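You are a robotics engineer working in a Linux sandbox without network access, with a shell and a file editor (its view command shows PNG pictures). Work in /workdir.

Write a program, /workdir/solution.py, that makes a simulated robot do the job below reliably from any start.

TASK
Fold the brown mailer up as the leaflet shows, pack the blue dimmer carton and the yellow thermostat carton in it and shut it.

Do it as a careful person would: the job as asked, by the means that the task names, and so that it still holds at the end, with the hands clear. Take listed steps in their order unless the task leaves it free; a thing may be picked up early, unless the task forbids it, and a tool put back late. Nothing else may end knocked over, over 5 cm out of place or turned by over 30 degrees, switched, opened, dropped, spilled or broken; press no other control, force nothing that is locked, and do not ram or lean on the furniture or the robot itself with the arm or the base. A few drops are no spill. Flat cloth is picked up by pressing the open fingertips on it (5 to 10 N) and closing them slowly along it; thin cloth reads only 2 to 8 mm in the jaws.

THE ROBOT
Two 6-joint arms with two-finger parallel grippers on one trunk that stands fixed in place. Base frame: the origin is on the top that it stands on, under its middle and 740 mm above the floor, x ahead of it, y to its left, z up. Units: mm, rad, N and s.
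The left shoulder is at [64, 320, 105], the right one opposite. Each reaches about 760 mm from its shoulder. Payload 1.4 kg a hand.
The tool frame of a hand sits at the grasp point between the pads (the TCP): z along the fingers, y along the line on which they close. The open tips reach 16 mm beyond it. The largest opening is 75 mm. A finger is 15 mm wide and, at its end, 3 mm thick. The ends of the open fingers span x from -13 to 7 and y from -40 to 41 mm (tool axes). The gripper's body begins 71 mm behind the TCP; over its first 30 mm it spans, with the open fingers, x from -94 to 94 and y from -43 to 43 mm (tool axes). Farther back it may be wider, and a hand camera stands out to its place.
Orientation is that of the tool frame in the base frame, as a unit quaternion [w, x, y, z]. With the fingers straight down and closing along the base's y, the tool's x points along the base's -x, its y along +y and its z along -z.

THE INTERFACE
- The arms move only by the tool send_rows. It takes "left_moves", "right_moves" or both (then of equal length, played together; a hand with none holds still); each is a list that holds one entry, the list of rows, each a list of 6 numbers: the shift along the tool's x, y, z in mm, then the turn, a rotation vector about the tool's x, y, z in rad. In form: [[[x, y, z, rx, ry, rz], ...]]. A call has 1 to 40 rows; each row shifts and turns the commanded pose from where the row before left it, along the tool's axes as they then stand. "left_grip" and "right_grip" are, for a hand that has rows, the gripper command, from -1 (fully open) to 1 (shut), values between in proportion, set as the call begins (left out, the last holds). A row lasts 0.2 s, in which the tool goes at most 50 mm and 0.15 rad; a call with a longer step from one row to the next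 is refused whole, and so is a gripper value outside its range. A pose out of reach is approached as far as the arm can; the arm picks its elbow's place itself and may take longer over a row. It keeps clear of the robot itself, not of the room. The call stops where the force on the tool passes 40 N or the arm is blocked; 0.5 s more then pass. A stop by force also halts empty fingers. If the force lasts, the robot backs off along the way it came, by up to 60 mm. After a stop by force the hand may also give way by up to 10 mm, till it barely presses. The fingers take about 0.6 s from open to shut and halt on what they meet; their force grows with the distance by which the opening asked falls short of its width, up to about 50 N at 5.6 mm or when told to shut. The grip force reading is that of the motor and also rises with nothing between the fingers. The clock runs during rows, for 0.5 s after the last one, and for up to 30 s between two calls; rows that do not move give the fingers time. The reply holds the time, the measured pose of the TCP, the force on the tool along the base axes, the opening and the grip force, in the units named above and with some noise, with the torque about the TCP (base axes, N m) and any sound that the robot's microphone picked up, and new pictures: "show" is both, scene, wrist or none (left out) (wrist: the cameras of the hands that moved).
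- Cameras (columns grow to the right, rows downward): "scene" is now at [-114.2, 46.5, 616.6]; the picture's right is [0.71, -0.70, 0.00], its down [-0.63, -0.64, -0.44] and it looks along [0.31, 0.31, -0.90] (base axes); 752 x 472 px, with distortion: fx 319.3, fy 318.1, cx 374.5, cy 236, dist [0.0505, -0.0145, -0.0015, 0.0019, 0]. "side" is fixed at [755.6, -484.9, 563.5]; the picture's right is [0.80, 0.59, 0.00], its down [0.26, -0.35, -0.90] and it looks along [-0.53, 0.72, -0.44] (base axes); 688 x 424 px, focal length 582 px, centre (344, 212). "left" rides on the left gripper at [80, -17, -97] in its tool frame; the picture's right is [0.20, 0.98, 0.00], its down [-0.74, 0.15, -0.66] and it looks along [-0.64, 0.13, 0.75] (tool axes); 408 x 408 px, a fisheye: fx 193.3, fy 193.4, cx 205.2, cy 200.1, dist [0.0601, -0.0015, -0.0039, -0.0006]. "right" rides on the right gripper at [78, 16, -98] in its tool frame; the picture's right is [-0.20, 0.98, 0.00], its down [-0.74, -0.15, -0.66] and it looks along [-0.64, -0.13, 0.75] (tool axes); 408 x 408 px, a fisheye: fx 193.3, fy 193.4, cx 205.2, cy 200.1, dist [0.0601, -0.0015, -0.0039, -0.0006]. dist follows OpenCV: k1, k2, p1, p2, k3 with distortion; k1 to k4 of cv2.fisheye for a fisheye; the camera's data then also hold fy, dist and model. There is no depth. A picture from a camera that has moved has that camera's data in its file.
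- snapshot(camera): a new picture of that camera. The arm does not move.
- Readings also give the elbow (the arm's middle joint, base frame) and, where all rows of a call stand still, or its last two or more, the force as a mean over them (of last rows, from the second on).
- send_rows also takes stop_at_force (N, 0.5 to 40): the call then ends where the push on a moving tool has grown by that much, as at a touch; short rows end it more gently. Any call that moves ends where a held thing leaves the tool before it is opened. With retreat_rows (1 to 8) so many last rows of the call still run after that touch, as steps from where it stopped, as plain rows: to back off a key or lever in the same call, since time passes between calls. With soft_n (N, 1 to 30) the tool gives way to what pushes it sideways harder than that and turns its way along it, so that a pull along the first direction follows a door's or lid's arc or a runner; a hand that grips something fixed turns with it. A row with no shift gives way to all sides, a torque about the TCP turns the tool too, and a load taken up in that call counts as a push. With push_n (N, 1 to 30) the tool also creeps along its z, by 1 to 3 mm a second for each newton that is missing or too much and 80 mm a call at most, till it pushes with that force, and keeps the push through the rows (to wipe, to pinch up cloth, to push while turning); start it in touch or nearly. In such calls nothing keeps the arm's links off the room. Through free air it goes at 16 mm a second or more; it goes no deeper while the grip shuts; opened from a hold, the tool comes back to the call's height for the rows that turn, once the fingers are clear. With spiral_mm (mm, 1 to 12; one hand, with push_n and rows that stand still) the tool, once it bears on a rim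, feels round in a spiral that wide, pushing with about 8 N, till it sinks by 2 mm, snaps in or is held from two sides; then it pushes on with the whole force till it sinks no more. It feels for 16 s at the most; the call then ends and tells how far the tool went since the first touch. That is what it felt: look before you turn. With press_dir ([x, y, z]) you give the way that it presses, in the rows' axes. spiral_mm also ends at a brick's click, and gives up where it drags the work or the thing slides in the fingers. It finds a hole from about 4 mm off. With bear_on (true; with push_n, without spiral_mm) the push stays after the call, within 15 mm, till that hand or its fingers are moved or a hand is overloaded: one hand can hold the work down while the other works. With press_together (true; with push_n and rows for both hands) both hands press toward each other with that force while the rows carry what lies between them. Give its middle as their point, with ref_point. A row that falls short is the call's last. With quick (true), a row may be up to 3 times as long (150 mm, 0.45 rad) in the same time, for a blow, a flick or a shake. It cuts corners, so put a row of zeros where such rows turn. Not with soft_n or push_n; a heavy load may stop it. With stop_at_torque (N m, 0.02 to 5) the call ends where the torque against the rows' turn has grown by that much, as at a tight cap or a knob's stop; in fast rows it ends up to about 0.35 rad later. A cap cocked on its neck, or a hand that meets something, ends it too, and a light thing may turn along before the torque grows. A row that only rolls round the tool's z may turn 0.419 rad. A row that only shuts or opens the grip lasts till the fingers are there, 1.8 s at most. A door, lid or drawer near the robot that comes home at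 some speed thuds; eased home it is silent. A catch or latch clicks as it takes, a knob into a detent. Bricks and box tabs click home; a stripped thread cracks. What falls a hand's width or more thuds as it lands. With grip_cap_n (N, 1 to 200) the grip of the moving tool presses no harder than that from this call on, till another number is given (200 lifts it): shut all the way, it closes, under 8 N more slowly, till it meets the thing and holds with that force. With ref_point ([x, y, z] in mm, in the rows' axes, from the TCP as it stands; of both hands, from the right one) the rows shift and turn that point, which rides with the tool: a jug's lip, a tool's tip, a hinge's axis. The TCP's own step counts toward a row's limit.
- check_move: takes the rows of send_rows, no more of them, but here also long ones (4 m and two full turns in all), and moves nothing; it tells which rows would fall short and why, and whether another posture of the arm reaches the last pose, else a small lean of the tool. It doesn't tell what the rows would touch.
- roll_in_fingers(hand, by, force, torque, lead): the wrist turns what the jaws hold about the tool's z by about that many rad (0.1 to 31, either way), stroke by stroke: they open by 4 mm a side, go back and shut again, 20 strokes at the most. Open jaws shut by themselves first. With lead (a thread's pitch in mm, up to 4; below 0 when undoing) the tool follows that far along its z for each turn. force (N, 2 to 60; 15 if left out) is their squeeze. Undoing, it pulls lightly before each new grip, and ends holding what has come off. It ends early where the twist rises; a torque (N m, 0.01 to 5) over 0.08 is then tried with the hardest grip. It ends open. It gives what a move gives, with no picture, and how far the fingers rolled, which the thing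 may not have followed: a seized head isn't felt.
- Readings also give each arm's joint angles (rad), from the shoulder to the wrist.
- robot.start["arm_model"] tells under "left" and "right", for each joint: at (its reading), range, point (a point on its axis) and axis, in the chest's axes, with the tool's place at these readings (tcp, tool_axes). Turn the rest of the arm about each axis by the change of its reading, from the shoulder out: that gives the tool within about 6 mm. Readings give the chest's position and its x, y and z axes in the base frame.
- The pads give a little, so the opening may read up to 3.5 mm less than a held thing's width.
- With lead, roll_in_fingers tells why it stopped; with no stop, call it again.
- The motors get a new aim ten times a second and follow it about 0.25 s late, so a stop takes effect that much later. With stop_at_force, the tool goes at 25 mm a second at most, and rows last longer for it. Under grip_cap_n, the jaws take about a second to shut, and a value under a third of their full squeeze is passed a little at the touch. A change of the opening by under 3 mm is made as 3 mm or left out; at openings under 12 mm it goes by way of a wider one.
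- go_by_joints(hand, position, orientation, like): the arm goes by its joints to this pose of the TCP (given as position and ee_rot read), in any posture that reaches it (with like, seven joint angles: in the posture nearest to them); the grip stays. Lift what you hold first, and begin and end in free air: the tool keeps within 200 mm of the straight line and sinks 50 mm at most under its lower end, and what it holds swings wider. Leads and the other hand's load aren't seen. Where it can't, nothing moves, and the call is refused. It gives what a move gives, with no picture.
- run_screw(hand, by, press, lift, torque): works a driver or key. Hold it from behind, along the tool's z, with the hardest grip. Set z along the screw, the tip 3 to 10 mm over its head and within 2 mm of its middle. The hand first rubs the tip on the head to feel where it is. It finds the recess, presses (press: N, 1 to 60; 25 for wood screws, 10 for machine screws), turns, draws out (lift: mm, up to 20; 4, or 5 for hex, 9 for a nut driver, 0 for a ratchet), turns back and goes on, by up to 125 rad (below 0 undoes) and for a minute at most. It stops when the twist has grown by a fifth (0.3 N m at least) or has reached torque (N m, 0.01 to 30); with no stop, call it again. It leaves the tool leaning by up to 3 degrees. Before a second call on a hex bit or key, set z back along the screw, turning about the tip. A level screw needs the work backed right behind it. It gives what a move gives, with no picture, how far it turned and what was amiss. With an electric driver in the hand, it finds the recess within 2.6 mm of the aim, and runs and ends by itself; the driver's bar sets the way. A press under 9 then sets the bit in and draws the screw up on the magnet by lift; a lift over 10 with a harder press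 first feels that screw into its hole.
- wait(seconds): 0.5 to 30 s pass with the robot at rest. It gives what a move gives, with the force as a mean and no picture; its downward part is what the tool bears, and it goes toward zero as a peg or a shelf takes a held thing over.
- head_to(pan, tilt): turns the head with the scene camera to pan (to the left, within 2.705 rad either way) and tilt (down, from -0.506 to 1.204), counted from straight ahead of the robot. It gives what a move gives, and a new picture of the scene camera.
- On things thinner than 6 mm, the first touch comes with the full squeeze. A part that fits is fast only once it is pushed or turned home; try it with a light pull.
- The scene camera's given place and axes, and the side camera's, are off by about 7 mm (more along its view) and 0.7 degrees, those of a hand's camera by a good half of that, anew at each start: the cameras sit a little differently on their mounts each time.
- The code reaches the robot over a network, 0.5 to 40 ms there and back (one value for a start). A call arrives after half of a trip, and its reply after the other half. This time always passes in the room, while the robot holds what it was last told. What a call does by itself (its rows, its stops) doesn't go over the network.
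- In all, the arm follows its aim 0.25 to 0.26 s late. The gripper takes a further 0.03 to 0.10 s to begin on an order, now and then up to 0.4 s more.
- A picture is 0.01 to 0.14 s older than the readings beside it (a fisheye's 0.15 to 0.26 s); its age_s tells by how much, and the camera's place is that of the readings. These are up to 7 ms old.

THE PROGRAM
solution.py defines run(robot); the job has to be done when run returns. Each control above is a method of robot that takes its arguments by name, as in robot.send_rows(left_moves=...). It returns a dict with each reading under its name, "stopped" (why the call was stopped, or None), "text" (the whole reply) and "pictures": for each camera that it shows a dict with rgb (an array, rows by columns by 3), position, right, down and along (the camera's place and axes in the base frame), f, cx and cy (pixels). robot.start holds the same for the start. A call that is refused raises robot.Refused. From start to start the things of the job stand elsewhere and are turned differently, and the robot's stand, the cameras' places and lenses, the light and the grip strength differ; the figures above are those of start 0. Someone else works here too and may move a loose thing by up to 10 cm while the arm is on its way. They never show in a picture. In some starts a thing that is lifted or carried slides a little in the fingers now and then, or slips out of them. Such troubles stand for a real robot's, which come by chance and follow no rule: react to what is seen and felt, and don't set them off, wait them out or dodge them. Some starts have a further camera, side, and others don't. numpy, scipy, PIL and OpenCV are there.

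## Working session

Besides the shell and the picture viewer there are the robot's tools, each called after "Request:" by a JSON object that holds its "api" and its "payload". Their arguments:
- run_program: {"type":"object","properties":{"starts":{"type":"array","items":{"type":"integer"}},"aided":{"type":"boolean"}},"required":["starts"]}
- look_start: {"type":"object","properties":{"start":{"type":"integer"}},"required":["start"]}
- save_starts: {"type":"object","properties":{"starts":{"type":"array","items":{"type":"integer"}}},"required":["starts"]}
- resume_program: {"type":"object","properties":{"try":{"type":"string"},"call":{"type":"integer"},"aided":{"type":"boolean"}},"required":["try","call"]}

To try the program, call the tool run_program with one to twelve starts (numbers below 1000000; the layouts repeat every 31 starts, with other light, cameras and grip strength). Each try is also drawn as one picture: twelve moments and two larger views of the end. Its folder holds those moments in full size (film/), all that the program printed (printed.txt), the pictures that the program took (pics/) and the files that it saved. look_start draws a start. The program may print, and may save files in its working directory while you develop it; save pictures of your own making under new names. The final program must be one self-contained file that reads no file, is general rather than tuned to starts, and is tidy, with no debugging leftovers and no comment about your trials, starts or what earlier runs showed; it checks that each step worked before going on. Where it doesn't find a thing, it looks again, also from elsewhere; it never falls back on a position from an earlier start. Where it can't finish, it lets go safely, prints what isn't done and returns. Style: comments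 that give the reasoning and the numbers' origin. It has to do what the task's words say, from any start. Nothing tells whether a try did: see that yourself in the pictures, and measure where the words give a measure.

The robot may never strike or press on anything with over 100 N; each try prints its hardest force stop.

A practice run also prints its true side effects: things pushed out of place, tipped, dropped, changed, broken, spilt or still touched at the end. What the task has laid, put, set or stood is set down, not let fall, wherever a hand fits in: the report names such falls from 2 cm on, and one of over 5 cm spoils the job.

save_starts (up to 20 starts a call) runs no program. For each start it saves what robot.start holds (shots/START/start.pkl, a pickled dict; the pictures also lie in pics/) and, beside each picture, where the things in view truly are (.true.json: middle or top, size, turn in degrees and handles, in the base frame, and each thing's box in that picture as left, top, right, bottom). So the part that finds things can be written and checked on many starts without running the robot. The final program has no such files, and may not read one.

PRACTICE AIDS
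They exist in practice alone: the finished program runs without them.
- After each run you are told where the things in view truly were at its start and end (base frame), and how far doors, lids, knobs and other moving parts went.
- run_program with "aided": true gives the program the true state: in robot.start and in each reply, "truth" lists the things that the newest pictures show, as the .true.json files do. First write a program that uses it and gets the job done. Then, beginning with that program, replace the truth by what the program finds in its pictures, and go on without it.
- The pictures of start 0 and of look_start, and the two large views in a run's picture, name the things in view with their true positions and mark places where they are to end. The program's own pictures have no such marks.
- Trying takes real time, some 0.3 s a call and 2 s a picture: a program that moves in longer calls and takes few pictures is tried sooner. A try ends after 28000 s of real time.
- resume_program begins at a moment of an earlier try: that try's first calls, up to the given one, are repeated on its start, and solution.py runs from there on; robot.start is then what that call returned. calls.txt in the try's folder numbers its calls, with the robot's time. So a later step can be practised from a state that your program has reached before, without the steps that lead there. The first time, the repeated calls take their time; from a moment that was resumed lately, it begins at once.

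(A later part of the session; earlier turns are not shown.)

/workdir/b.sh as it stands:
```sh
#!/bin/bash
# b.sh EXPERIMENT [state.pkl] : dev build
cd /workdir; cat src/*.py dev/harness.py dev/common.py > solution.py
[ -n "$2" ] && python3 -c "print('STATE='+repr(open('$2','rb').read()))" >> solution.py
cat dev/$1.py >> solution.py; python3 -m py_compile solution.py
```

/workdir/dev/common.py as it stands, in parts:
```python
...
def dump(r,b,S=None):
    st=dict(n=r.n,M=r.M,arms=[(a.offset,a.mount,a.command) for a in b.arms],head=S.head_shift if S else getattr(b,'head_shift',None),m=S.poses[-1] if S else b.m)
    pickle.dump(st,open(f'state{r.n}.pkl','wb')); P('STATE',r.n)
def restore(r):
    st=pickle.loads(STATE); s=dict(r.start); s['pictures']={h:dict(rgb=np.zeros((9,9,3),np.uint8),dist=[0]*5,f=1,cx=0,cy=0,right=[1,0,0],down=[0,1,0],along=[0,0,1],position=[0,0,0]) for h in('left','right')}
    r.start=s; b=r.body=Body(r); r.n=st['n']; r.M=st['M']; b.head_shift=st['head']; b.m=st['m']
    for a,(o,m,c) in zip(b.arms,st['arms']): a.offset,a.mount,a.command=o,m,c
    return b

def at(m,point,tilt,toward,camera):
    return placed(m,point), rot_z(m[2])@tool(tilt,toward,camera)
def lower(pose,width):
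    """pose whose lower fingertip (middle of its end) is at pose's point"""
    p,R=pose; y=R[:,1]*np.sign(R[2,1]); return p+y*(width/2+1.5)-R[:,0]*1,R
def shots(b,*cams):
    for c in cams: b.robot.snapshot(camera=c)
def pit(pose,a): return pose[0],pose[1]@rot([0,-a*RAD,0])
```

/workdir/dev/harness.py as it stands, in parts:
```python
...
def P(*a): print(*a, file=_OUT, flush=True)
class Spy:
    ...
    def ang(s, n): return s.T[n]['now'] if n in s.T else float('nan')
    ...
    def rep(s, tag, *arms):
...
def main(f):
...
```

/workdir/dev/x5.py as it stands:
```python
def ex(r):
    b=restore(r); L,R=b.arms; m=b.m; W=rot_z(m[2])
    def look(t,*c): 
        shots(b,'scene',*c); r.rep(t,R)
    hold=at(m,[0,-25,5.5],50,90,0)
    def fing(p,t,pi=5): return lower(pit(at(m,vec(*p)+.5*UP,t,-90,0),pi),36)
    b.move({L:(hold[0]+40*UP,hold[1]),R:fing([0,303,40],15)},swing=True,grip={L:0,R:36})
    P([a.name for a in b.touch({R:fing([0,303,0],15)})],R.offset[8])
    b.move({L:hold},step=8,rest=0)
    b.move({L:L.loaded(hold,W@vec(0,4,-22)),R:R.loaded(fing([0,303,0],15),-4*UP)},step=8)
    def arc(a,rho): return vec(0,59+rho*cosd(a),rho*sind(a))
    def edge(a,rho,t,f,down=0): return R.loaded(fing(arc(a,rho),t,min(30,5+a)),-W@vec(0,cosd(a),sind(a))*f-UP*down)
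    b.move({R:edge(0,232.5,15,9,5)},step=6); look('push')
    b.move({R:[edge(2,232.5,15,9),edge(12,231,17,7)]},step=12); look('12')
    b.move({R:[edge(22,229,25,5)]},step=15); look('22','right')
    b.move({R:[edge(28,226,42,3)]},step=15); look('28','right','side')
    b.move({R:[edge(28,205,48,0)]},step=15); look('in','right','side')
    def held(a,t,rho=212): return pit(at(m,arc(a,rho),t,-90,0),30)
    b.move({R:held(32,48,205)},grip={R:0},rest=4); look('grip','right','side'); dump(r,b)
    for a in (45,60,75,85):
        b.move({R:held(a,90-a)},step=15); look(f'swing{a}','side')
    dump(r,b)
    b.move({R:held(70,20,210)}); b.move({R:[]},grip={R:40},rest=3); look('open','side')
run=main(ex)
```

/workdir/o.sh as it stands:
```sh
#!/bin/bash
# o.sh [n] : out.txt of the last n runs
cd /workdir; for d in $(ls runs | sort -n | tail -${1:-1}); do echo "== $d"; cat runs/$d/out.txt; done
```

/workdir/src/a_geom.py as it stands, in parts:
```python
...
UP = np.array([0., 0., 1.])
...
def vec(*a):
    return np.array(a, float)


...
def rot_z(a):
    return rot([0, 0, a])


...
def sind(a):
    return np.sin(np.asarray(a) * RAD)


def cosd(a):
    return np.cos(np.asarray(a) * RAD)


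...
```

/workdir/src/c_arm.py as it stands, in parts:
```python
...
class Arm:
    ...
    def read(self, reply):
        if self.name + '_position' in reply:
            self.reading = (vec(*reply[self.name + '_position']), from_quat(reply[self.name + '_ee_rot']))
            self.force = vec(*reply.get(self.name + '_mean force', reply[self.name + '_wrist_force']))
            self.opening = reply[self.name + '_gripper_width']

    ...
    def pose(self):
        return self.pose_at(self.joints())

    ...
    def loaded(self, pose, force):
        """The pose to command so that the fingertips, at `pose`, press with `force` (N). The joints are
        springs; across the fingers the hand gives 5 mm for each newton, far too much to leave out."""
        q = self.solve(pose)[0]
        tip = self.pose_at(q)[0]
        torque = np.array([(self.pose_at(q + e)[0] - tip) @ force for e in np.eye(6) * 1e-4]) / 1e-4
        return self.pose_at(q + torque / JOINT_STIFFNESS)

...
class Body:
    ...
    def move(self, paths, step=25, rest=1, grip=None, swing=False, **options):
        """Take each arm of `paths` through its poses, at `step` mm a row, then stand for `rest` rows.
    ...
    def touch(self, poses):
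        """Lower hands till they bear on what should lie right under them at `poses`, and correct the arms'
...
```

```bash
cd /workdir && ./o.sh; CROP=300,100,620,424 python3 dev/sheet.py L side,right 70 999 280 1500
```

```text
== 026_start8
['right'] -0.4157111984342521
58 push: r [ -4.4 271.5   6.4] e[-12.8  39.2  -0.2] F[ 1.3 10.2  4.8] w37 | M[253.0, -1.0] -163.0 t0 
60 12: r [ -4.7 268.5  50.8] e[-12.5  35.4  -6.6] F[-2.   6.2  1.3] w37 | M[253.0, -1.0] -163.0 t0 bw=5 l=7 tf=2
63 22: r [ -5.6 260.4  89.9] e[-12.5  28.7  -4.4] F[-3.4  5.9  4.1] w36 | M[253.0, -1.0] -163.0 t0 bw=9 l=12 tf=5
67 28: r [ -5.5 256.2 110.7] e[-6.9 22.7 -8.7] F[-1.5  5.2  1.6] w36 | M[253.0, -1.0] -163.0 t0 bw=12 l=15 tf=6
71 in: r [ -3.3 255.6 104.1] e[-9.1 29.5 -7.5] F[1.5 6.5 3.5] w36 | M[255.0, 1.0] -161.0 t0 bw=3 l=23 tf=10
75 grip: r [  1.8 238.9 108.9] e[-5.   7.3  0.2] F[0.2 1.8 1.9] w0 | M[255.0, 1.0] -161.0 t0 l=6
STATE 75
78 swing45: r [  5.5 208.  146.9] e[-0.6  0.4 -3. ] F[ 0.6  1.2 -0.5] w0 | M[255.0, 1.0] -161.0 t0 l=6
81 swing60: r [  3.4 163.9 181.1] e[-1.3  0.2 -2.5] F[ 2.6  0.8 -3.4] w0 | M[255.0, 1.0] -161.0 t0 l=6
84 swing75: r [  2.5 112.1 203. ] e[-0.6 -0.5 -1.8] F[ 0.7  0.5 -0.4] w0 | M[255.0, 1.0] -161.0 t0 
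87 swing85: r [  0.7  76.9 210. ] e[-1.3  0.6 -1.2] F[ 4.7  2.8 -8.5] w0 | M[255.0, 1.0] -161.0 t0 
STATE 87
91 open: r [  3.2 129.4 196.6] e[-0.5 -0.1 -0.7] F[ 0.3 -0.6 -0.7] w40 | M[255.0, 1.0] -161.0 t0 
calls 91 t 143.5 cpu 1
12
```

View /workdir/tmp/s.png

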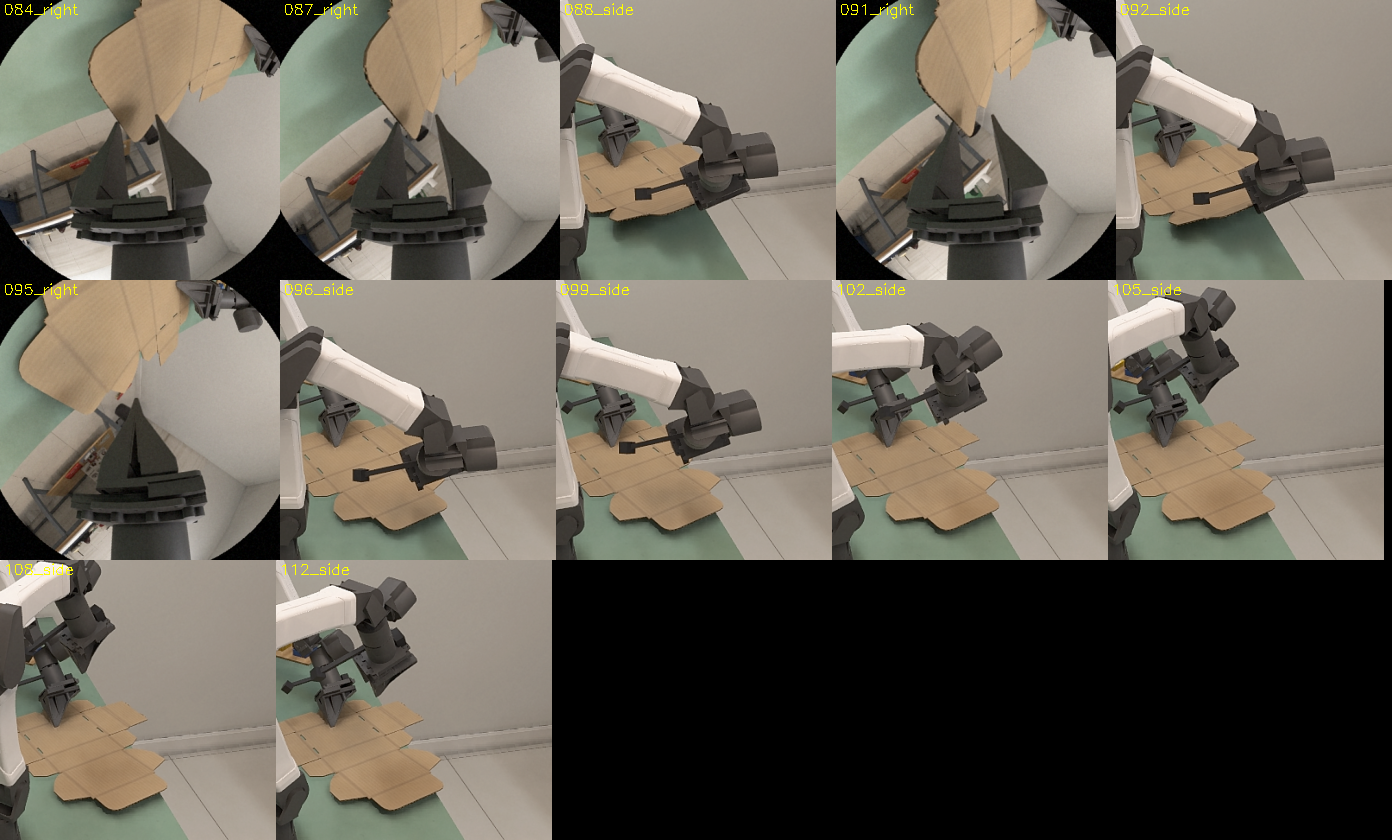

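```bash
cd /workdir; python3 - <<'E'
s=open('dev/x5.py').read()
a=s.index("    b.move({R:edge(0,232.5,15,9,5)}")
s=s[:a]+'''    b.move({R:edge(0,232.5,15,9,5)},step=6)
    b.move({R:[edge(2,232.5,15,9),edge(12,231,17,8),edge(22,226,22,8)]},step=12); look('22')
    b.move({R:[edge(5,232,20,4),fing([0,310,8],25),fing([0,312,4],50,15)]},step=18); look('down')
    b.move({R:[fing([0,270,3],50,15)]},step=10); look('under','right')
    b.move({R:[fing(arc(10,208),52,20),fing(arc(22,205),54,28)]},step=15); look('lift','right')
    def held(a,t,rho=212): return pit(at(m,arc(a,rho),t,-90,0),30)
    b.move({R:held(25,54,205)},grip={R:0},rest=4); look('grip','right','side'); dump(r,b)
    for a in (45,60,75,85):
        b.move({R:held(a,90-a)},step=15); look(f'swing{a}','side')
    dump(r,b)
    b.move({R:held(70,45,207)}); look('bendback','side')
    b.move({R:held(55,58,200)}); look('bendback','side')
    b.move({R:held(45,45,207)}); b.move({R:[]},grip={R:40},rest=3); b.move({R:held(40,45,260)}); look('open','side')
    dump(r,b)
run=main(ex)
'''
open('dev/x5.py','w').write(s)
E
./b.sh x5 runs/025_start8/state51.pkl;  N=3 python3 tmp/dry.py 8 235 -3 175
```

```text
STATE 95
calls 95 t 0.0 cpu 0
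```

Request:
{"api": "resume_program", "payload": {"try": "025_start8", "call": 51, "aided": true}}

```text
start 8: the program ran to its end; ended at 152 s after 43 calls; force stops 0; side effects: spares box is still touched; picture: runs/027_start8/film.png
truly, at the start (base frame, mm): brown mailer middle [219.0, 135.0, 2.0], turned 94.0 degrees; blue dimmer carton middle [252.0, 468.0, 19.0], turned 48.0 degrees; brown mailer inside top [215.0, 135.0, 3.0], turned 94.0 degrees; yellow thermostat carton middle [185.0, 528.0, 17.0], turned 48.0 degrees; order board middle [220.0, 497.0, 4.0], turned 48.0 degrees; brown mailer left inner wall middle [233.0, -59.0, 2.0], turned to 0.0 degrees (shut 90.0, open 0.0); brown mailer left wall top middle [230.0, -25.0, 2.0], turned to 0.0 degrees (shut 90.0, open 0.0); brown mailer left front ear middle [316.0, 25.0, 2.0], turned to -0.0 degrees (shut 90.0, open 0.0); brown mailer left outer wall middle [228.0, 10.0, 2.0], turned to -0.0 degrees (shut 90.0, open 0.0); brown mailer right inner wall middle [205.0, 328.0, 2.0], turned to 0.0 degrees (shut 90.0, open 0.0); brown mailer right wall top middle [207.0, 294.0, 2.0], turned to 0.0 degrees (shut 90.0, open 0.0); brown mailer left back ear middle [138.0, 12.0, 2.0], turned to 0.0 degrees (shut 90.0, open 0.0); brown mailer right back ear middle [122.0, 244.0, 2.0], turned to 0.0 degrees (shut 90.0, open 0.0); brown mailer right outer wall middle [210.0, 259.0, 2.0], turned to -0.0 degrees (shut 90.0, open 0.0)
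truly, at the end (base frame, mm): brown mailer middle [254.0, -2.0, 2.0], turned -163.0 degrees; blue dimmer carton middle [252.0, 468.0, 19.0], turned 48.0 degrees; brown mailer inside top [255.0, -5.0, 3.0], turned -163.0 degrees; yellow thermostat carton middle [185.0, 528.0, 17.0], turned 48.0 degrees; brown mailer front wall middle [227.0, 84.0, 2.0], turned to 0.1 degrees (shut 90.0, open 0.0); brown mailer right front ear middle [116.0, 49.0, 2.0], turned to 0.2 degrees (shut 90.0, open 0.0); brown mailer left front ear middle [338.0, 118.0, 2.0], turned to 0.3 degrees (shut 90.0, open 0.0); brown mailer right outer wall middle [134.0, -39.0, 2.0], turned to 0.0 degrees (shut 90.0, open 0.0); brown mailer left outer wall middle [373.0, 36.0, 2.0], turned to 0.0 degrees (shut 90.0, open 0.0); brown mailer back wall middle [281.0, -88.0, 2.0], turned to 0.0 degrees (shut 90.0, open 0.0); brown mailer right wall top middle [101.0, -49.0, 2.0], turned to 0.0 degrees (shut 90.0, open 0.0); brown mailer left wall top middle [406.0, 46.0, 2.0], turned to 0.3 degrees (shut 90.0, open 0.0); brown mailer tuck flap middle [333.0, -254.0, 2.0], turned to 0.0 degrees (shut 90.0, open 0.0); brown mailer right back ear middle [169.0, -121.0, 2.0], turned to 0.2 degrees (shut 90.0, open 0.0); brown mailer left back ear middle [391.0, -52.0, 2.0], turned to 0.2 degrees (shut 90.0, open 0.0); brown mailer lid middle [307.0, -173.0, 2.0], turned to -0.0 degrees (shut 90.0, open 0.0)
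truly, parts that move: brown mailer left inner wall turns from 90 (shut) to 0 (open) degrees: 0 at the start, 0 to 0 on the way, 0 at the end; brown mailer left wall top turns from 90 (shut) to 0 (open) degrees: 0 at the start, 0 to 0.4 on the way, 0.3 at the end; brown mailer left front ear turns from 90 (shut) to 0 (open) degrees: -0 at the start, -0 to 0.3 on the way, 0.3 at the end; brown mailer left outer wall turns from 90 (shut) to 0 (open) degrees: -0 at the start, -0 to -0 on the way, 0 at the end; brown mailer right inner wall turns from 90 (shut) to 0 (open) degrees: 0 at the start, 0 to 0 on the way, 0 at the end; brown mailer right wall top turns from 90 (shut) to 0 (open) degrees: 0 at the start, 0 to 0 on the way, 0 at the end; brown mailer left back ear turns from 90 (shut) to 0 (open) degrees: 0 at the start, 0 to 0.2 on the way, 0.2 at the end; brown mailer right back ear turns from 90 (shut) to 0 (open) degrees: 0 at the start, 0 to 0.3 on the way, 0.2 at the end
```

```bash
cd /workdir && ./o.sh; CROP=300,100,620,424 python3 dev/sheet.py L side,right 70 999 250 1500
```

```text
== 027_start8
['right'] -0.4157111984342521
59 22: r [ 12.7 222.6  88.3] e[-2.5  6.1 -3.6] F[ 0.3  0.4 -2.7] w36 | M[254.0, -1.0] -163.0 t0 
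61 down: r [ -4.5 297.2  18.8] e[-0.5  0.4 -0.8] F[ 0.5 -1.9  0.1] w36 | M[254.0, -1.0] -163.0 t0 
64 under: r [-18.6 278.7  17.1] e[-14.7  23.8  -1.5] F[-1.8 11.2  4.9] w36 | M[254.0, -1.0] -163.0 t0 
67 lift: r [ -3.8 235.9  91.4] e[-0.1  0.8 -2. ] F[-2.9  5.   0.7] w36 | M[254.0, -1.0] -163.0 t0 
71 grip: r [ -3.  241.8  85.1] e[-0.2 -0.2 -1.5] F[-1.6  1.8  0.5] w0 | M[254.0, -1.0] -163.0 t0 
STATE 71
74 swing45: r [ -3.  207.4 147.6] e[-0.4  1.3 -2.3] F[ 0.3  0.4 -1.8] w0 | M[254.0, -1.0] -163.0 t0 
77 swing60: r [ -4.1 162.8 180.3] e[-1.6  0.6 -3.3] F[ 0.1  0.8 -1.8] w0 | M[254.0, -1.0] -163.0 t0 
80 swing75: r [ -3.4 111.  203.3] e[-1.1 -0.1 -1.5] F[ 1.   3.2 -3.3] w0 | M[254.0, -1.0] -163.0 t0 
83 swing85: r [ -3.4  75.5 209.7] e[-1.2  0.8 -1.5] F[ 0.3  2.2 -2.7] w0 | M[254.0, -1.0] -163.0 t0 
STATE 83
86 bendback: r [ -2.3 127.1 193.9] e[ 0.1  0.1 -0.6] F[-1.3 -2.3 -0.8] w0 | M[254.0, -1.0] -163.0 t0 
89 bendback: r [ -4.6 169.8 163.9] e[-1.7 -0.1  0.1] F[-0.4 -0.2  0.9] w0 | M[254.0, -2.0] -163.0 t0 
94 open: r [ -2.9 255.2 165.4] e[ 0.3  0.8 -1.7] F[ 1.2 -1.4 -0.1] w40 | M[254.0, -2.0] -163.0 t0 
STATE 94
calls 94 t 152.4 cpu 1
11
```

View /workdir/tmp/s.png

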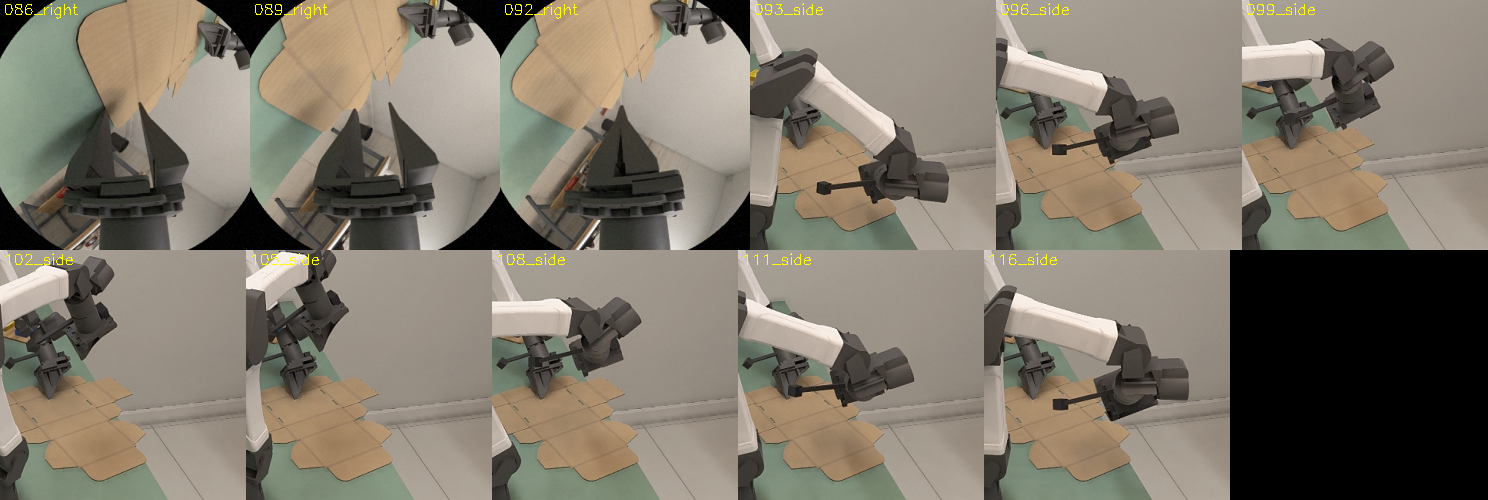

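```bash
cd /workdir && cat > dev/x7.py <<'E'
def ex(r):
    b=restore(r); L,R=b.arms; m=b.m; W=rot_z(m[2])
    hold=at(m,[0,-25,5.5],50,90,0)
    def arc(a,rho): return vec(0,59+rho*cosd(a),rho*sind(a))
    b.move({L:(hold[0]+40*UP,hold[1])},swing=True,grip={L:0}); b.move({L:hold},step=8,rest=0); b.move({L:L.loaded(hold,W@vec(0,6,-25))},step=8)
    for w,t,pi,f in [(36,t,pi,f) for pi in (0,15) for t in (3,12,25) for f in (4,8)]+[(0,t,0,f) for t in(3,12) for f in (4,8)]:
        def fing(p): return lower(pit(at(m,vec(*p)+.5*UP,t,-90,0),pi),w)
        def edge(a,f,down=0): return R.loaded(fing(arc(a,232.5-a/8)),-W@vec(0,cosd(a),sind(a))*f-UP*down)
        b.move({R:fing([0,303,30])},swing=True,grip={R:w}); z=R.offset[8]
        b.touch({R:fing([0,303,0])}); z=R.offset[8]-z
        b.move({R:[R.loaded(fing([0,303,0]),-4*UP),edge(0,f+2,4)]},step=6); s=f'w{w} t{t} p{pi} f{f} dz{z:.1f} F{W.T@R.force} x{(W.T@R.pose()[0])[0]-(W.T@fing([0,0,0])[0])[0]:.0f}:'
        for a in (4,10,18):
            b.move({R:edge(a,f)},step=12); shots(b,'right'); s+=f" z{r.T['tuck flap']['centre'][2]:.0f} F{(W.T@R.force).round()}"
        P(s)
        b.move({R:[edge(2,2),fing([0,305,15])]},step=15)
    r.rep('end',R)
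run=main(ex)
E
./b.sh x7 runs/025_start8/state51.pkl;  N=3 python3 tmp/dry.py 8 235 -3 175 | cut -c1-200
```

```text
EXC 'tuck flap'

calls 61 t 0.0 cpu 0
```

Request:
{"api": "resume_program", "payload": {"try": "025_start8", "call": 51, "aided": true}}

```text
start 8: the program ran to its end; ended at 319 s after 179 calls; force stops 0; side effects: spares box is still touched; picture: runs/028_start8/film.png
truly, at the start (base frame, mm): brown mailer middle [219.0, 135.0, 2.0], turned 94.0 degrees; blue dimmer carton middle [252.0, 468.0, 19.0], turned 48.0 degrees; brown mailer inside top [215.0, 135.0, 3.0], turned 94.0 degrees; yellow thermostat carton middle [185.0, 528.0, 17.0], turned 48.0 degrees; order board middle [220.0, 497.0, 4.0], turned 48.0 degrees; brown mailer left inner wall middle [233.0, -59.0, 2.0], turned to 0.0 degrees (shut 90.0, open 0.0); brown mailer left wall top middle [230.0, -25.0, 2.0], turned to 0.0 degrees (shut 90.0, open 0.0); brown mailer left front ear middle [316.0, 25.0, 2.0], turned to -0.0 degrees (shut 90.0, open 0.0); brown mailer left outer wall middle [228.0, 10.0, 2.0], turned to -0.0 degrees (shut 90.0, open 0.0); brown mailer right inner wall middle [205.0, 328.0, 2.0], turned to 0.0 degrees (shut 90.0, open 0.0); brown mailer right wall top middle [207.0, 294.0, 2.0], turned to 0.0 degrees (shut 90.0, open 0.0); brown mailer left back ear middle [138.0, 12.0, 2.0], turned to 0.0 degrees (shut 90.0, open 0.0); brown mailer right back ear middle [122.0, 244.0, 2.0], turned to 0.0 degrees (shut 90.0, open 0.0); brown mailer right outer wall middle [210.0, 259.0, 2.0], turned to -0.0 degrees (shut 90.0, open 0.0)
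truly, at the end (base frame, mm): brown mailer middle [254.0, -3.0, 2.0], turned -163.0 degrees; blue dimmer carton middle [252.0, 468.0, 19.0], turned 48.0 degrees; brown mailer inside top [255.0, -7.0, 3.0], turned -163.0 degrees; yellow thermostat carton middle [185.0, 528.0, 17.0], turned 48.0 degrees; brown mailer front wall middle [227.0, 83.0, 2.0], turned to 0.1 degrees (shut 90.0, open 0.0); brown mailer tuck flap middle [333.0, -256.0, 3.0], turned to 1.3 degrees (shut 90.0, open 0.0); brown mailer left front ear middle [338.0, 116.0, 2.0], turned to 0.2 degrees (shut 90.0, open 0.0); brown mailer right front ear middle [117.0, 47.0, 2.0], turned to 0.1 degrees (shut 90.0, open 0.0); brown mailer lid middle [308.0, -175.0, 2.0], turned to 0.1 degrees (shut 90.0, open 0.0); brown mailer left outer wall middle [373.0, 34.0, 2.0], turned to 0.0 degrees (shut 90.0, open 0.0); brown mailer right outer wall middle [135.0, -41.0, 2.0], turned to 0.0 degrees (shut 90.0, open 0.0); brown mailer back wall middle [281.0, -90.0, 2.0], turned to -0.0 degrees (shut 90.0, open 0.0); brown mailer left lid wing middle [408.0, -144.0, 2.0], turned to 0.0 degrees (shut 90.0, open 0.0); brown mailer left wall top middle [407.0, 44.0, 2.0], turned to 0.3 degrees (shut 90.0, open 0.0); brown mailer right wall top middle [101.0, -51.0, 2.0], turned to -0.0 degrees (shut 90.0, open 0.0); brown mailer right lid wing middle [207.0, -207.0, 2.0], turned to 0.1 degrees (shut 90.0, open 0.0)
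truly, parts that move: brown mailer left inner wall turns from 90 (shut) to 0 (open) degrees: 0 at the start, 0 to 0 on the way, 0 at the end; brown mailer left wall top turns from 90 (shut) to 0 (open) degrees: 0 at the start, 0 to 0.4 on the way, 0.3 at the end; brown mailer left front ear turns from 90 (shut) to 0 (open) degrees: -0 at the start, -0 to 0.3 on the way, 0.2 at the end; brown mailer left outer wall turns from 90 (shut) to 0 (open) degrees: -0 at the start, -0 to -0 on the way, 0 at the end; brown mailer right inner wall turns from 90 (shut) to 0 (open) degrees: 0 at the start, 0 to 0 on the way, 0 at the end; brown mailer right wall top turns from 90 (shut) to 0 (open) degrees: 0 at the start, 0 to 0 on the way, -0 at the end; brown mailer left back ear turns from 90 (shut) to 0 (open) degrees: 0 at the start, 0 to 0.2 on the way, 0.2 at the end; brown mailer right back ear turns from 90 (shut) to 0 (open) degrees: 0 at the start, 0 to 0.3 on the way, 0.3 at the end
```

```bash
cd /workdir && ./o.sh
```

```text
== 028_start8
w36 t3 p0 f4 dz3.5 F[-1.9  7.7  4.9] x-1: z11 F[ 1.  5. -1.] z32 F[-1.  5. -1.] z57 F[-3.  7.  1.]
w36 t3 p0 f8 dz0.3 F[ 5.9 10.5  3.7] x-0: z11 F[-1.  8. -1.] z31 F[ 0.  8. -1.] z57 F[0. 7. 1.]
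w36 t12 p0 f4 dz0.8 F[-0.2  6.7  3.6] x-0: z12 F[ 1.  5. -2.] z32 F[ 0.  4. -0.] z57 F[ 1.  4. -2.]
w36 t12 p0 f8 dz0.1 F[-2.1 10.8  4.6] x-0: z11 F[-0.  9. -1.] z32 F[ 2.  9. -0.] z56 F[ 0.  7. -0.]
w36 t25 p0 f4 dz-0.2 F[-1.2  7.8  5.1] x0: z10 F[ 1.  5. -4.] z32 F[ 3.  4. -2.] z57 F[ 2.  3. -2.]
w36 t25 p0 f8 dz0.3 F[-0.2  9.9  3.1] x0: z10 F[-6.  9. -0.] z31 F[-1.  8. -0.] z68 F[ 0.  5. -0.]
w36 t3 p15 f4 dz-1.6 F[-1.  9.  5.] x-1: z11 F[ 0.  4. -1.] z32 F[-1.  7. -3.] z58 F[ 5.  3. -3.]
w36 t3 p15 f8 dz-0.6 F[5.6 9.2 3.2] x1: z11 F[-1.  8. -1.] z32 F[-0.  9. -1.] z57 F[1. 8. 1.]
w36 t12 p15 f4 dz0.4 F[-1.   8.4  4.1] x-0: z13 F[-1.  6.  1.] z33 F[-1.  5. -1.] z59 F[ 2.  5. -1.]
w36 t12 p15 f8 dz0.2 F[ 0.  11.8  5. ] x2: z12 F[ 2.  8. -4.] z32 F[ 0.  8. -0.] z57 F[ 1.  8. -0.]
w36 t25 p15 f4 dz-0.3 F[0.1 8.9 5.4] x1: z11 F[ 1.  5. -1.] z30 F[-0.  5. -3.] z57 F[ 1.  4. -1.]
w36 t25 p15 f8 dz0.7 F[-1.7 15.2  8.5] x2: z9 F[ 2.  9. -2.] z29 F[0. 8. 0.] z60 F[-0.  7.  0.]
w0 t3 p0 f4 dz1.4 F[-0.8  9.   4.7] x-0: z11 F[-2.  6. -2.] z32 F[-2.  8. -0.] z57 F[-2.  7.  1.]
w0 t3 p0 f8 dz0.1 F[6.6 8.4 4. ] x1: z10 F[ 1. 10. -2.] z30 F[ 0. 10.  1.] z55 F[1. 9. 0.]
w0 t12 p0 f4 dz-0.0 F[-2.5  8.8  5.9] x-0: z10 F[ 0.  6. -1.] z31 F[ 2.  7. -2.] z56 F[1. 8. 0.]
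w0 t12 p0 f8 dz-0.3 F[ 0.7 11.7  5.6] x0: z10 F[ 0.  9. -2.] z31 F[-0. 10. -0.] z55 F[-0.  9.  0.]
230 end: r [ -4.3 302.4  13.8] e[ 0.3  3.6 -2. ] F[ 1.5 -0.   0.5] w0 | M[254.0, -3.0] -163.0 t0 
calls 230 t 319.4 cpu 1
```

```bash
cd /workdir; cat > dev/x5.py <<'E'
def ex(r):
    b=restore(r); L,R=b.arms; m=b.m; W=rot_z(m[2])
    def look(t,*c): 
        shots(b,'scene',*c); r.rep(t,R)
    hold=at(m,[0,-25,5.5],50,90,0)
    def fing(p,t=15,pi=10): return lower(pit(at(m,vec(*p)+.5*UP,t,-90,0),pi),36)
    b.move({L:(hold[0]+40*UP,hold[1]),R:fing([0,303,40])},swing=True,grip={L:0,R:36})
    b.touch({R:fing([0,303,0])})
    b.move({L:hold},step=8,rest=0)
    b.move({L:L.loaded(hold,W@vec(0,6,-25)),R:R.loaded(fing([0,303,0]),-4*UP)},step=8)
    def arc(a,rho): return vec(0,59+rho*cosd(a),rho*sind(a))
    def edge(a,rho,f,down=0): return R.loaded(fing(arc(a,rho)),-W@vec(0,cosd(a),sind(a))*f-UP*down)
    b.move({R:edge(0,232.5,8,4)},step=6)
    b.move({R:[edge(3,232.5,6),edge(12,231,6),edge(22,222,7)]},step=12); look('22','right')
    b.move({R:[edge(8,230,3),fing([0,310,15]),fing([0,312,6],50,15)]},step=18); look('down','right')
    b.move({R:[fing([0,266,6],50,15)]},step=12); look('under','right')
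    b.move({R:[fing(arc(10,205),52,20),fing(arc(22,202),54,28)]},step=15); look('lift','right')
    def held(a,t,rho=208): return pit(at(m,arc(a,rho),t,-90,0),30)
    b.move({R:held(25,54,201)},grip={R:0},rest=4); look('grip','right','side'); dump(r,b)
    for a in (45,60,75,85):
        b.move({R:held(a,90-a)},step=15); look(f'swing{a}','side')
    dump(r,b)
    b.move({R:held(70,45,203)}); look('bendback','side')
    b.move({R:held(55,58,196)}); look('bendback','side')
    b.move({R:held(45,45,203)}); b.move({R:[]},grip={R:40},rest=3); b.move({R:held(40,45,260)}); look('open','side')
    dump(r,b)
run=main(ex)
E
./b.sh x5 runs/025_start8/state51.pkl;  N=2 python3 tmp/dry.py 8 235 -3 175
```

```text
calls 97 t 0.0 cpu 0
```

Request:
{"api": "resume_program", "payload": {"try": "025_start8", "call": 51, "aided": true}}

```text
start 8: the program ran to its end; ended at 153 s after 45 calls; force stops 0; side effects: spares box is still touched; picture: runs/029_start8/film.png
truly, at the start (base frame, mm): brown mailer middle [219.0, 135.0, 2.0], turned 94.0 degrees; blue dimmer carton middle [252.0, 468.0, 19.0], turned 48.0 degrees; brown mailer inside top [215.0, 135.0, 3.0], turned 94.0 degrees; yellow thermostat carton middle [185.0, 528.0, 17.0], turned 48.0 degrees; order board middle [220.0, 497.0, 4.0], turned 48.0 degrees; brown mailer left inner wall middle [233.0, -59.0, 2.0], turned to 0.0 degrees (shut 90.0, open 0.0); brown mailer left wall top middle [230.0, -25.0, 2.0], turned to 0.0 degrees (shut 90.0, open 0.0); brown mailer left front ear middle [316.0, 25.0, 2.0], turned to -0.0 degrees (shut 90.0, open 0.0); brown mailer left outer wall middle [228.0, 10.0, 2.0], turned to -0.0 degrees (shut 90.0, open 0.0); brown mailer right inner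 wall middle [205.0, 328.0, 2.0], turned to 0.0 degrees (shut 90.0, open 0.0); brown mailer right wall top middle [207.0, 294.0, 2.0], turned to 0.0 degrees (shut 90.0, open 0.0); brown mailer left back ear middle [138.0, 12.0, 2.0], turned to 0.0 degrees (shut 90.0, open 0.0); brown mailer right back ear middle [122.0, 244.0, 2.0], turned to 0.0 degrees (shut 90.0, open 0.0); brown mailer right outer wall middle [210.0, 259.0, 2.0], turned to -0.0 degrees (shut 90.0, open 0.0)
truly, at the end (base frame, mm): brown mailer middle [254.0, -2.0, 2.0], turned -163.0 degrees; blue dimmer carton middle [252.0, 468.0, 19.0], turned 48.0 degrees; brown mailer inside top [255.0, -6.0, 3.0], turned -163.0 degrees; yellow thermostat carton middle [185.0, 528.0, 17.0], turned 48.0 degrees; brown mailer front wall middle [227.0, 84.0, 2.0], turned to 0.3 degrees (shut 90.0, open 0.0); brown mailer left front ear middle [338.0, 118.0, 2.0], turned to 0.3 degrees (shut 90.0, open 0.0); brown mailer right front ear middle [117.0, 48.0, 2.0], turned to 0.2 degrees (shut 90.0, open 0.0); brown mailer left outer wall middle [373.0, 35.0, 2.0], turned to 0.0 degrees (shut 90.0, open 0.0); brown mailer right outer wall middle [135.0, -39.0, 2.0], turned to 0.2 degrees (shut 90.0, open 0.0); brown mailer back wall middle [281.0, -89.0, 2.0], turned to 0.0 degrees (shut 90.0, open 0.0); brown mailer left wall top middle [407.0, 45.0, 2.0], turned to 0.3 degrees (shut 90.0, open 0.0); brown mailer right wall top middle [101.0, -50.0, 2.0], turned to 0.0 degrees (shut 90.0, open 0.0); brown mailer tuck flap middle [333.0, -255.0, 2.0], turned to 0.0 degrees (shut 90.0, open 0.0); brown mailer left back ear middle [391.0, -53.0, 2.0], turned to 0.2 degrees (shut 90.0, open 0.0); brown mailer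 right back ear middle [170.0, -122.0, 2.0], turned to 0.3 degrees (shut 90.0, open 0.0); brown mailer lid middle [307.0, -173.0, 2.0], turned to -0.0 degrees (shut 90.0, open 0.0)
truly, parts that move: brown mailer left inner wall turns from 90 (shut) to 0 (open) degrees: 0 at the start, 0 to 0 on the way, 0 at the end; brown mailer left wall top turns from 90 (shut) to 0 (open) degrees: 0 at the start, 0 to 0.4 on the way, 0.3 at the end; brown mailer left front ear turns from 90 (shut) to 0 (open) degrees: -0 at the start, -0 to 0.3 on the way, 0.3 at the end; brown mailer left outer wall turns from 90 (shut) to 0 (open) degrees: -0 at the start, -0 to -0 on the way, 0 at the end; brown mailer right inner wall turns from 90 (shut) to 0 (open) degrees: 0 at the start, 0 to 0 on the way, 0 at the end; brown mailer right wall top turns from 90 (shut) to 0 (open) degrees: 0 at the start, 0 to 0 on the way, 0 at the end; brown mailer left back ear turns from 90 (shut) to 0 (open) degrees: 0 at the start, 0 to 0.2 on the way, 0.2 at the end; brown mailer right back ear turns from 90 (shut) to 0 (open) degrees: 0 at the start, 0 to 0.3 on the way, 0.3 at the end
```

```bash
cd /workdir && ./o.sh; CROP=300,100,620,424 python3 dev/sheet.py L side,right 70 999 230 1400
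```

```text
== 029_start8
60 22: r [ -3.2 255.9  83.6] e[-7.9 39.4 -6.7] F[ 1.1 10.5  1.5] w37 | M[254.0, -1.0] -163.0 t0 bw=7 l=14 tf=8
63 down: r [ -4.1 297.1  21.1] e[-0.1  0.2 -0.6] F[ 0.7 -2.2 -0.4] w36 | M[254.0, -1.0] -163.0 t0 
66 under: r [ -3.3 252.4  20. ] e[ 0.6  1.6 -1.6] F[-0.8  0.5 -0.1] w36 | M[254.0, -1.0] -163.0 t0 
69 lift: r [ -3.8 231.5  90.7] e[-0.2 -0.9 -1.6] F[-2.8  1.4  0.5] w36 | M[254.0, -1.0] -163.0 t0 
73 grip: r [ -2.8 236.6  84.2] e[ 0.3 -0.8 -0.7] F[-1.6  1.4  0.6] w0 | M[254.0, -2.0] -163.0 t0 
STATE 73
76 swing45: r [ -2.7 201.9 145.4] e[ 0.2 -0.4 -1.7] F[-2.9  5.6  2.8] w0 | M[254.0, -2.0] -163.0 t0 
79 swing60: r [ -4.  159.3 177.2] e[-1.2  0.1 -3. ] F[-0.7  0.2 -1.7] w0 | M[254.0, -2.0] -163.0 t0 
82 swing75: r [ -2.  107.7 199.8] e[ 0.6 -1.3 -1.1] F[ 0.5  1.3 -2.2] w0 | M[254.0, -2.0] -163.0 t0 
85 swing85: r [ -3.   72.3 205.7] e[-0.5 -1.1 -1.5] F[ 2.2  3.1 -5.7] w0 | M[254.0, -2.0] -163.0 t0 
STATE 85
88 bendback: r [ -1.1 124.  190.5] e[ 1.6 -0.7 -0.3] F[ 1.6 -0.9 -1.9] w0 | M[254.0, -2.0] -163.0 t0 
91 bendback: r [ -2.9 166.8 161. ] e[-0.1 -0.8  0.4] F[-1.  -1.2  1.1] w0 | M[254.0, -2.0] -163.0 t0 
96 open: r [ -2.9 253.6 166.2] e[ 0.2 -0.8 -0.9] F[ 1.7 -4.1 -2.8] w40 | M[254.0, -2.0] -163.0 t0 
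STATE 96
calls 96 t 152.7 cpu 1
13
```

View /workdir/tmp/s.png

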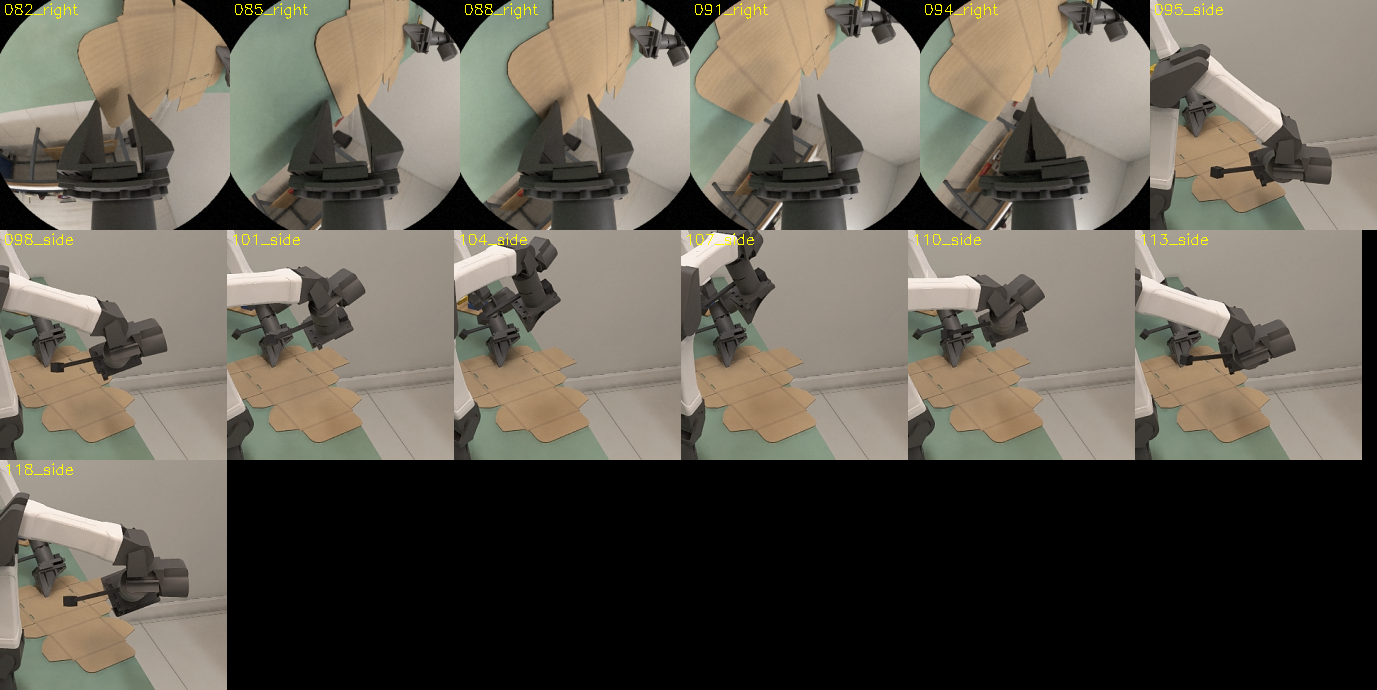

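```bash
cd /workdir && python3 - <<'E'
s=open('dev/x5.py').read()
s=s.replace("def fing(p,t=15,pi=10)","def fing(p,t=12,pi=17)")
s=s.replace("b.move({R:[edge(3,232.5,6),edge(12,231,6),edge(22,222,7)]},step=12); look('22','right')","b.move({R:[edge(3,232.5,6),edge(12,231.5,6),edge(22,229,7),edge(31,225,7),edge(39,220,7)]},step=12); look('39','right')")
s=s.replace("b.move({R:[edge(8,230,3),fing","b.move({R:[edge(25,226,4),edge(8,230,2),fing")
s=s.replace("    b.move({R:[fing([0,266,6]","    if r.ang('lid')<2: return\n    b.move({R:[fing([0,266,6]")
open('dev/x5.py','w').write(s)
E
./b.sh x5 runs/025_start8/state51.pkl;  N=2 python3 tmp/dry.py 8 235 -3 175
```

```text
calls 97 t 0.0 cpu 0
```

Request:
{"api": "resume_program", "payload": {"try": "025_start8", "call": 51, "aided": true}}

```text
start 8: the program ran to its end; ended at 155 s after 45 calls; force stops 0; side effects: spares box is still touched; picture: runs/030_start8/film.png
truly, at the start (base frame, mm): brown mailer middle [219.0, 135.0, 2.0], turned 94.0 degrees; blue dimmer carton middle [252.0, 468.0, 19.0], turned 48.0 degrees; brown mailer inside top [215.0, 135.0, 3.0], turned 94.0 degrees; yellow thermostat carton middle [185.0, 528.0, 17.0], turned 48.0 degrees; order board middle [220.0, 497.0, 4.0], turned 48.0 degrees; brown mailer left inner wall middle [233.0, -59.0, 2.0], turned to 0.0 degrees (shut 90.0, open 0.0); brown mailer left wall top middle [230.0, -25.0, 2.0], turned to 0.0 degrees (shut 90.0, open 0.0); brown mailer left front ear middle [316.0, 25.0, 2.0], turned to -0.0 degrees (shut 90.0, open 0.0); brown mailer left outer wall middle [228.0, 10.0, 2.0], turned to -0.0 degrees (shut 90.0, open 0.0); brown mailer right inner wall middle [205.0, 328.0, 2.0],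 turned to 0.0 degrees (shut 90.0, open 0.0); brown mailer right wall top middle [207.0, 294.0, 2.0], turned to 0.0 degrees (shut 90.0, open 0.0); brown mailer left back ear middle [138.0, 12.0, 2.0], turned to 0.0 degrees (shut 90.0, open 0.0); brown mailer right back ear middle [122.0, 244.0, 2.0], turned to 0.0 degrees (shut 90.0, open 0.0); brown mailer right outer wall middle [210.0, 259.0, 2.0], turned to -0.0 degrees (shut 90.0, open 0.0)
truly, at the end (base frame, mm): brown mailer middle [254.0, -5.0, 2.0], turned -163.0 degrees; blue dimmer carton middle [252.0, 468.0, 19.0], turned 48.0 degrees; brown mailer inside top [255.0, -9.0, 3.0], turned -163.0 degrees; yellow thermostat carton middle [185.0, 528.0, 17.0], turned 48.0 degrees; brown mailer front wall middle [228.0, 81.0, 2.0], turned to 1.3 degrees (shut 90.0, open 0.0); brown mailer tuck flap middle [320.0, -225.0, 116.0], turned to -7.6 degrees (shut 90.0, open 0.0); brown mailer right front ear middle [117.0, 47.0, 2.0], turned to 0.2 degrees (shut 90.0, open 0.0); brown mailer left front ear middle [340.0, 114.0, 2.0], turned to 0.3 degrees (shut 90.0, open 0.0); brown mailer back wall middle [279.0, -88.0, 18.0], turned to 31.3 degrees (shut 90.0, open 0.0); brown mailer right outer wall middle [135.0, -41.0, 2.0], turned to 0.1 degrees (shut 90.0, open 0.0); brown mailer left outer wall middle [374.0, 31.0, 2.0], turned to 0.2 degrees (shut 90.0, open 0.0); brown mailer lid middle [300.0, -158.0, 68.0], turned to 5.0 degrees (shut 90.0, open 0.0); brown mailer right wall top middle [101.0, -51.0, 2.0], turned to 0.0 degrees (shut 90.0, open 0.0); brown mailer left wall top middle [407.0, 41.0, 2.0], turned to 0.3 degrees (shut 90.0, open 0.0); brown mailer right back ear middle [167.0, -120.0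, 17.0], turned to 0.2 degrees (shut 90.0, open 0.0); brown mailer left back ear middle [390.0, -53.0, 17.0], turned to 0.1 degrees (shut 90.0, open 0.0)
truly, parts that move: brown mailer left inner wall turns from 90 (shut) to 0 (open) degrees: 0 at the start, 0 to 0 on the way, 0 at the end; brown mailer left wall top turns from 90 (shut) to 0 (open) degrees: 0 at the start, 0 to 0.4 on the way, 0.3 at the end; brown mailer left front ear turns from 90 (shut) to 0 (open) degrees: -0 at the start, -0 to 0.3 on the way, 0.3 at the end; brown mailer left outer wall turns from 90 (shut) to 0 (open) degrees: -0 at the start, -0 to 0.2 on the way, 0.2 at the end; brown mailer right inner wall turns from 90 (shut) to 0 (open) degrees: 0 at the start, 0 to 0 on the way, 0 at the end; brown mailer right wall top turns from 90 (shut) to 0 (open) degrees: 0 at the start, 0 to 0 on the way, 0 at the end; brown mailer left back ear turns from 90 (shut) to 0 (open) degrees: 0 at the start, 0 to 0.1 on the way, 0.1 at the end; brown mailer right back ear turns from 90 (shut) to 0 (open) degrees: 0 at the start, 0 to 0.3 on the way, 0.2 at the end
```

```bash
cd /workdir && ./o.sh; CROP=300,100,620,424 python3 dev/sheet.py L side,right 70 999 230 1400
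```

```text
== 030_start8
60 39: r [  4.5 189.1 136.6] e[-1.2  2.3 -2.3] F[ 0.1 -0.4 -0.5] w36 | M[254.0, -2.0] -163.0 t0 l=2
63 down: r [ -5.1 295.7  20.9] e[-0.8 -0.2 -0.7] F[ 1.5 -1.5 -0.2] w36 | M[254.0, -2.0] -163.0 t0 l=2
66 under: r [ -7.5 259.   16.3] e[-3.3  9.2 -5.3] F[-1.2  3.3  0. ] w36 | M[254.0, -2.0] -163.0 t0 l=6
69 lift: r [ -5.5 233.7  87.9] e[-1.6  2.2 -4.3] F[-2.7  3.3 -0.7] w36 | M[254.0, -2.0] -163.0 t0 bw=12 l=15 tf=3
73 grip: r [ -4.1 237.3  82.1] e[-0.7  0.9 -2.8] F[-2.6  2.8  0.8] w2 | M[254.0, -3.0] -163.0 t0 bw=13 l=16 tf=8
STATE 73
76 swing45: r [ -4.3 204.  136.8] e[ -0.7   3.6 -10.3] F[-0.1 -1.  -4.5] w2 | M[254.0, -4.0] -163.0 t2 bw=31 fw=2 l=14
79 swing60: r [ -5.5 161.9 171.1] e[-2.1  4.5 -9.1] F[-0.   0.5 -4.7] w2 | M[254.0, -4.0] -163.0 t1 bw=47 l=14
82 swing75: r [ -5.1 111.7 192.6] e[-1.6  5.5 -8.3] F[-0.3  1.4 -4.7] w2 | M[254.0, -5.0] -163.0 t1 bw=64 l=13
85 swing85: r [ -5.6  76.8 200. ] e[-2.2  6.3 -7.3] F[ 0.1  3.3 -5. ] w2 | M[254.0, -5.0] -163.0 t1 bw=75 l=13
STATE 85
88 bendback: r [ -5.2 128.2 186.1] e[-1.7  6.4 -4.7] F[-4.   2.1  4.1] w2 | M[254.0, -5.0] -163.0 t0 bw=68 l=6 tf=-26
91 bendback: r [ -4.2 165.6 165.2] e[-0.5  0.8  4.6] F[ 2.4 -0.5  4.3] w2 | M[254.0, -5.0] -163.0 t0 bw=56 l=6 tf=-29
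96 open: r [ -4.2 251.2 166.1] e[-0.2 -0.3 -1. ] F[ 0.7 -1.6 -0.7] w40 | M[254.0, -5.0] -163.0 t0 bw=31 l=5 tf=-8
STATE 96
calls 96 t 155.0 cpu 1
13
```

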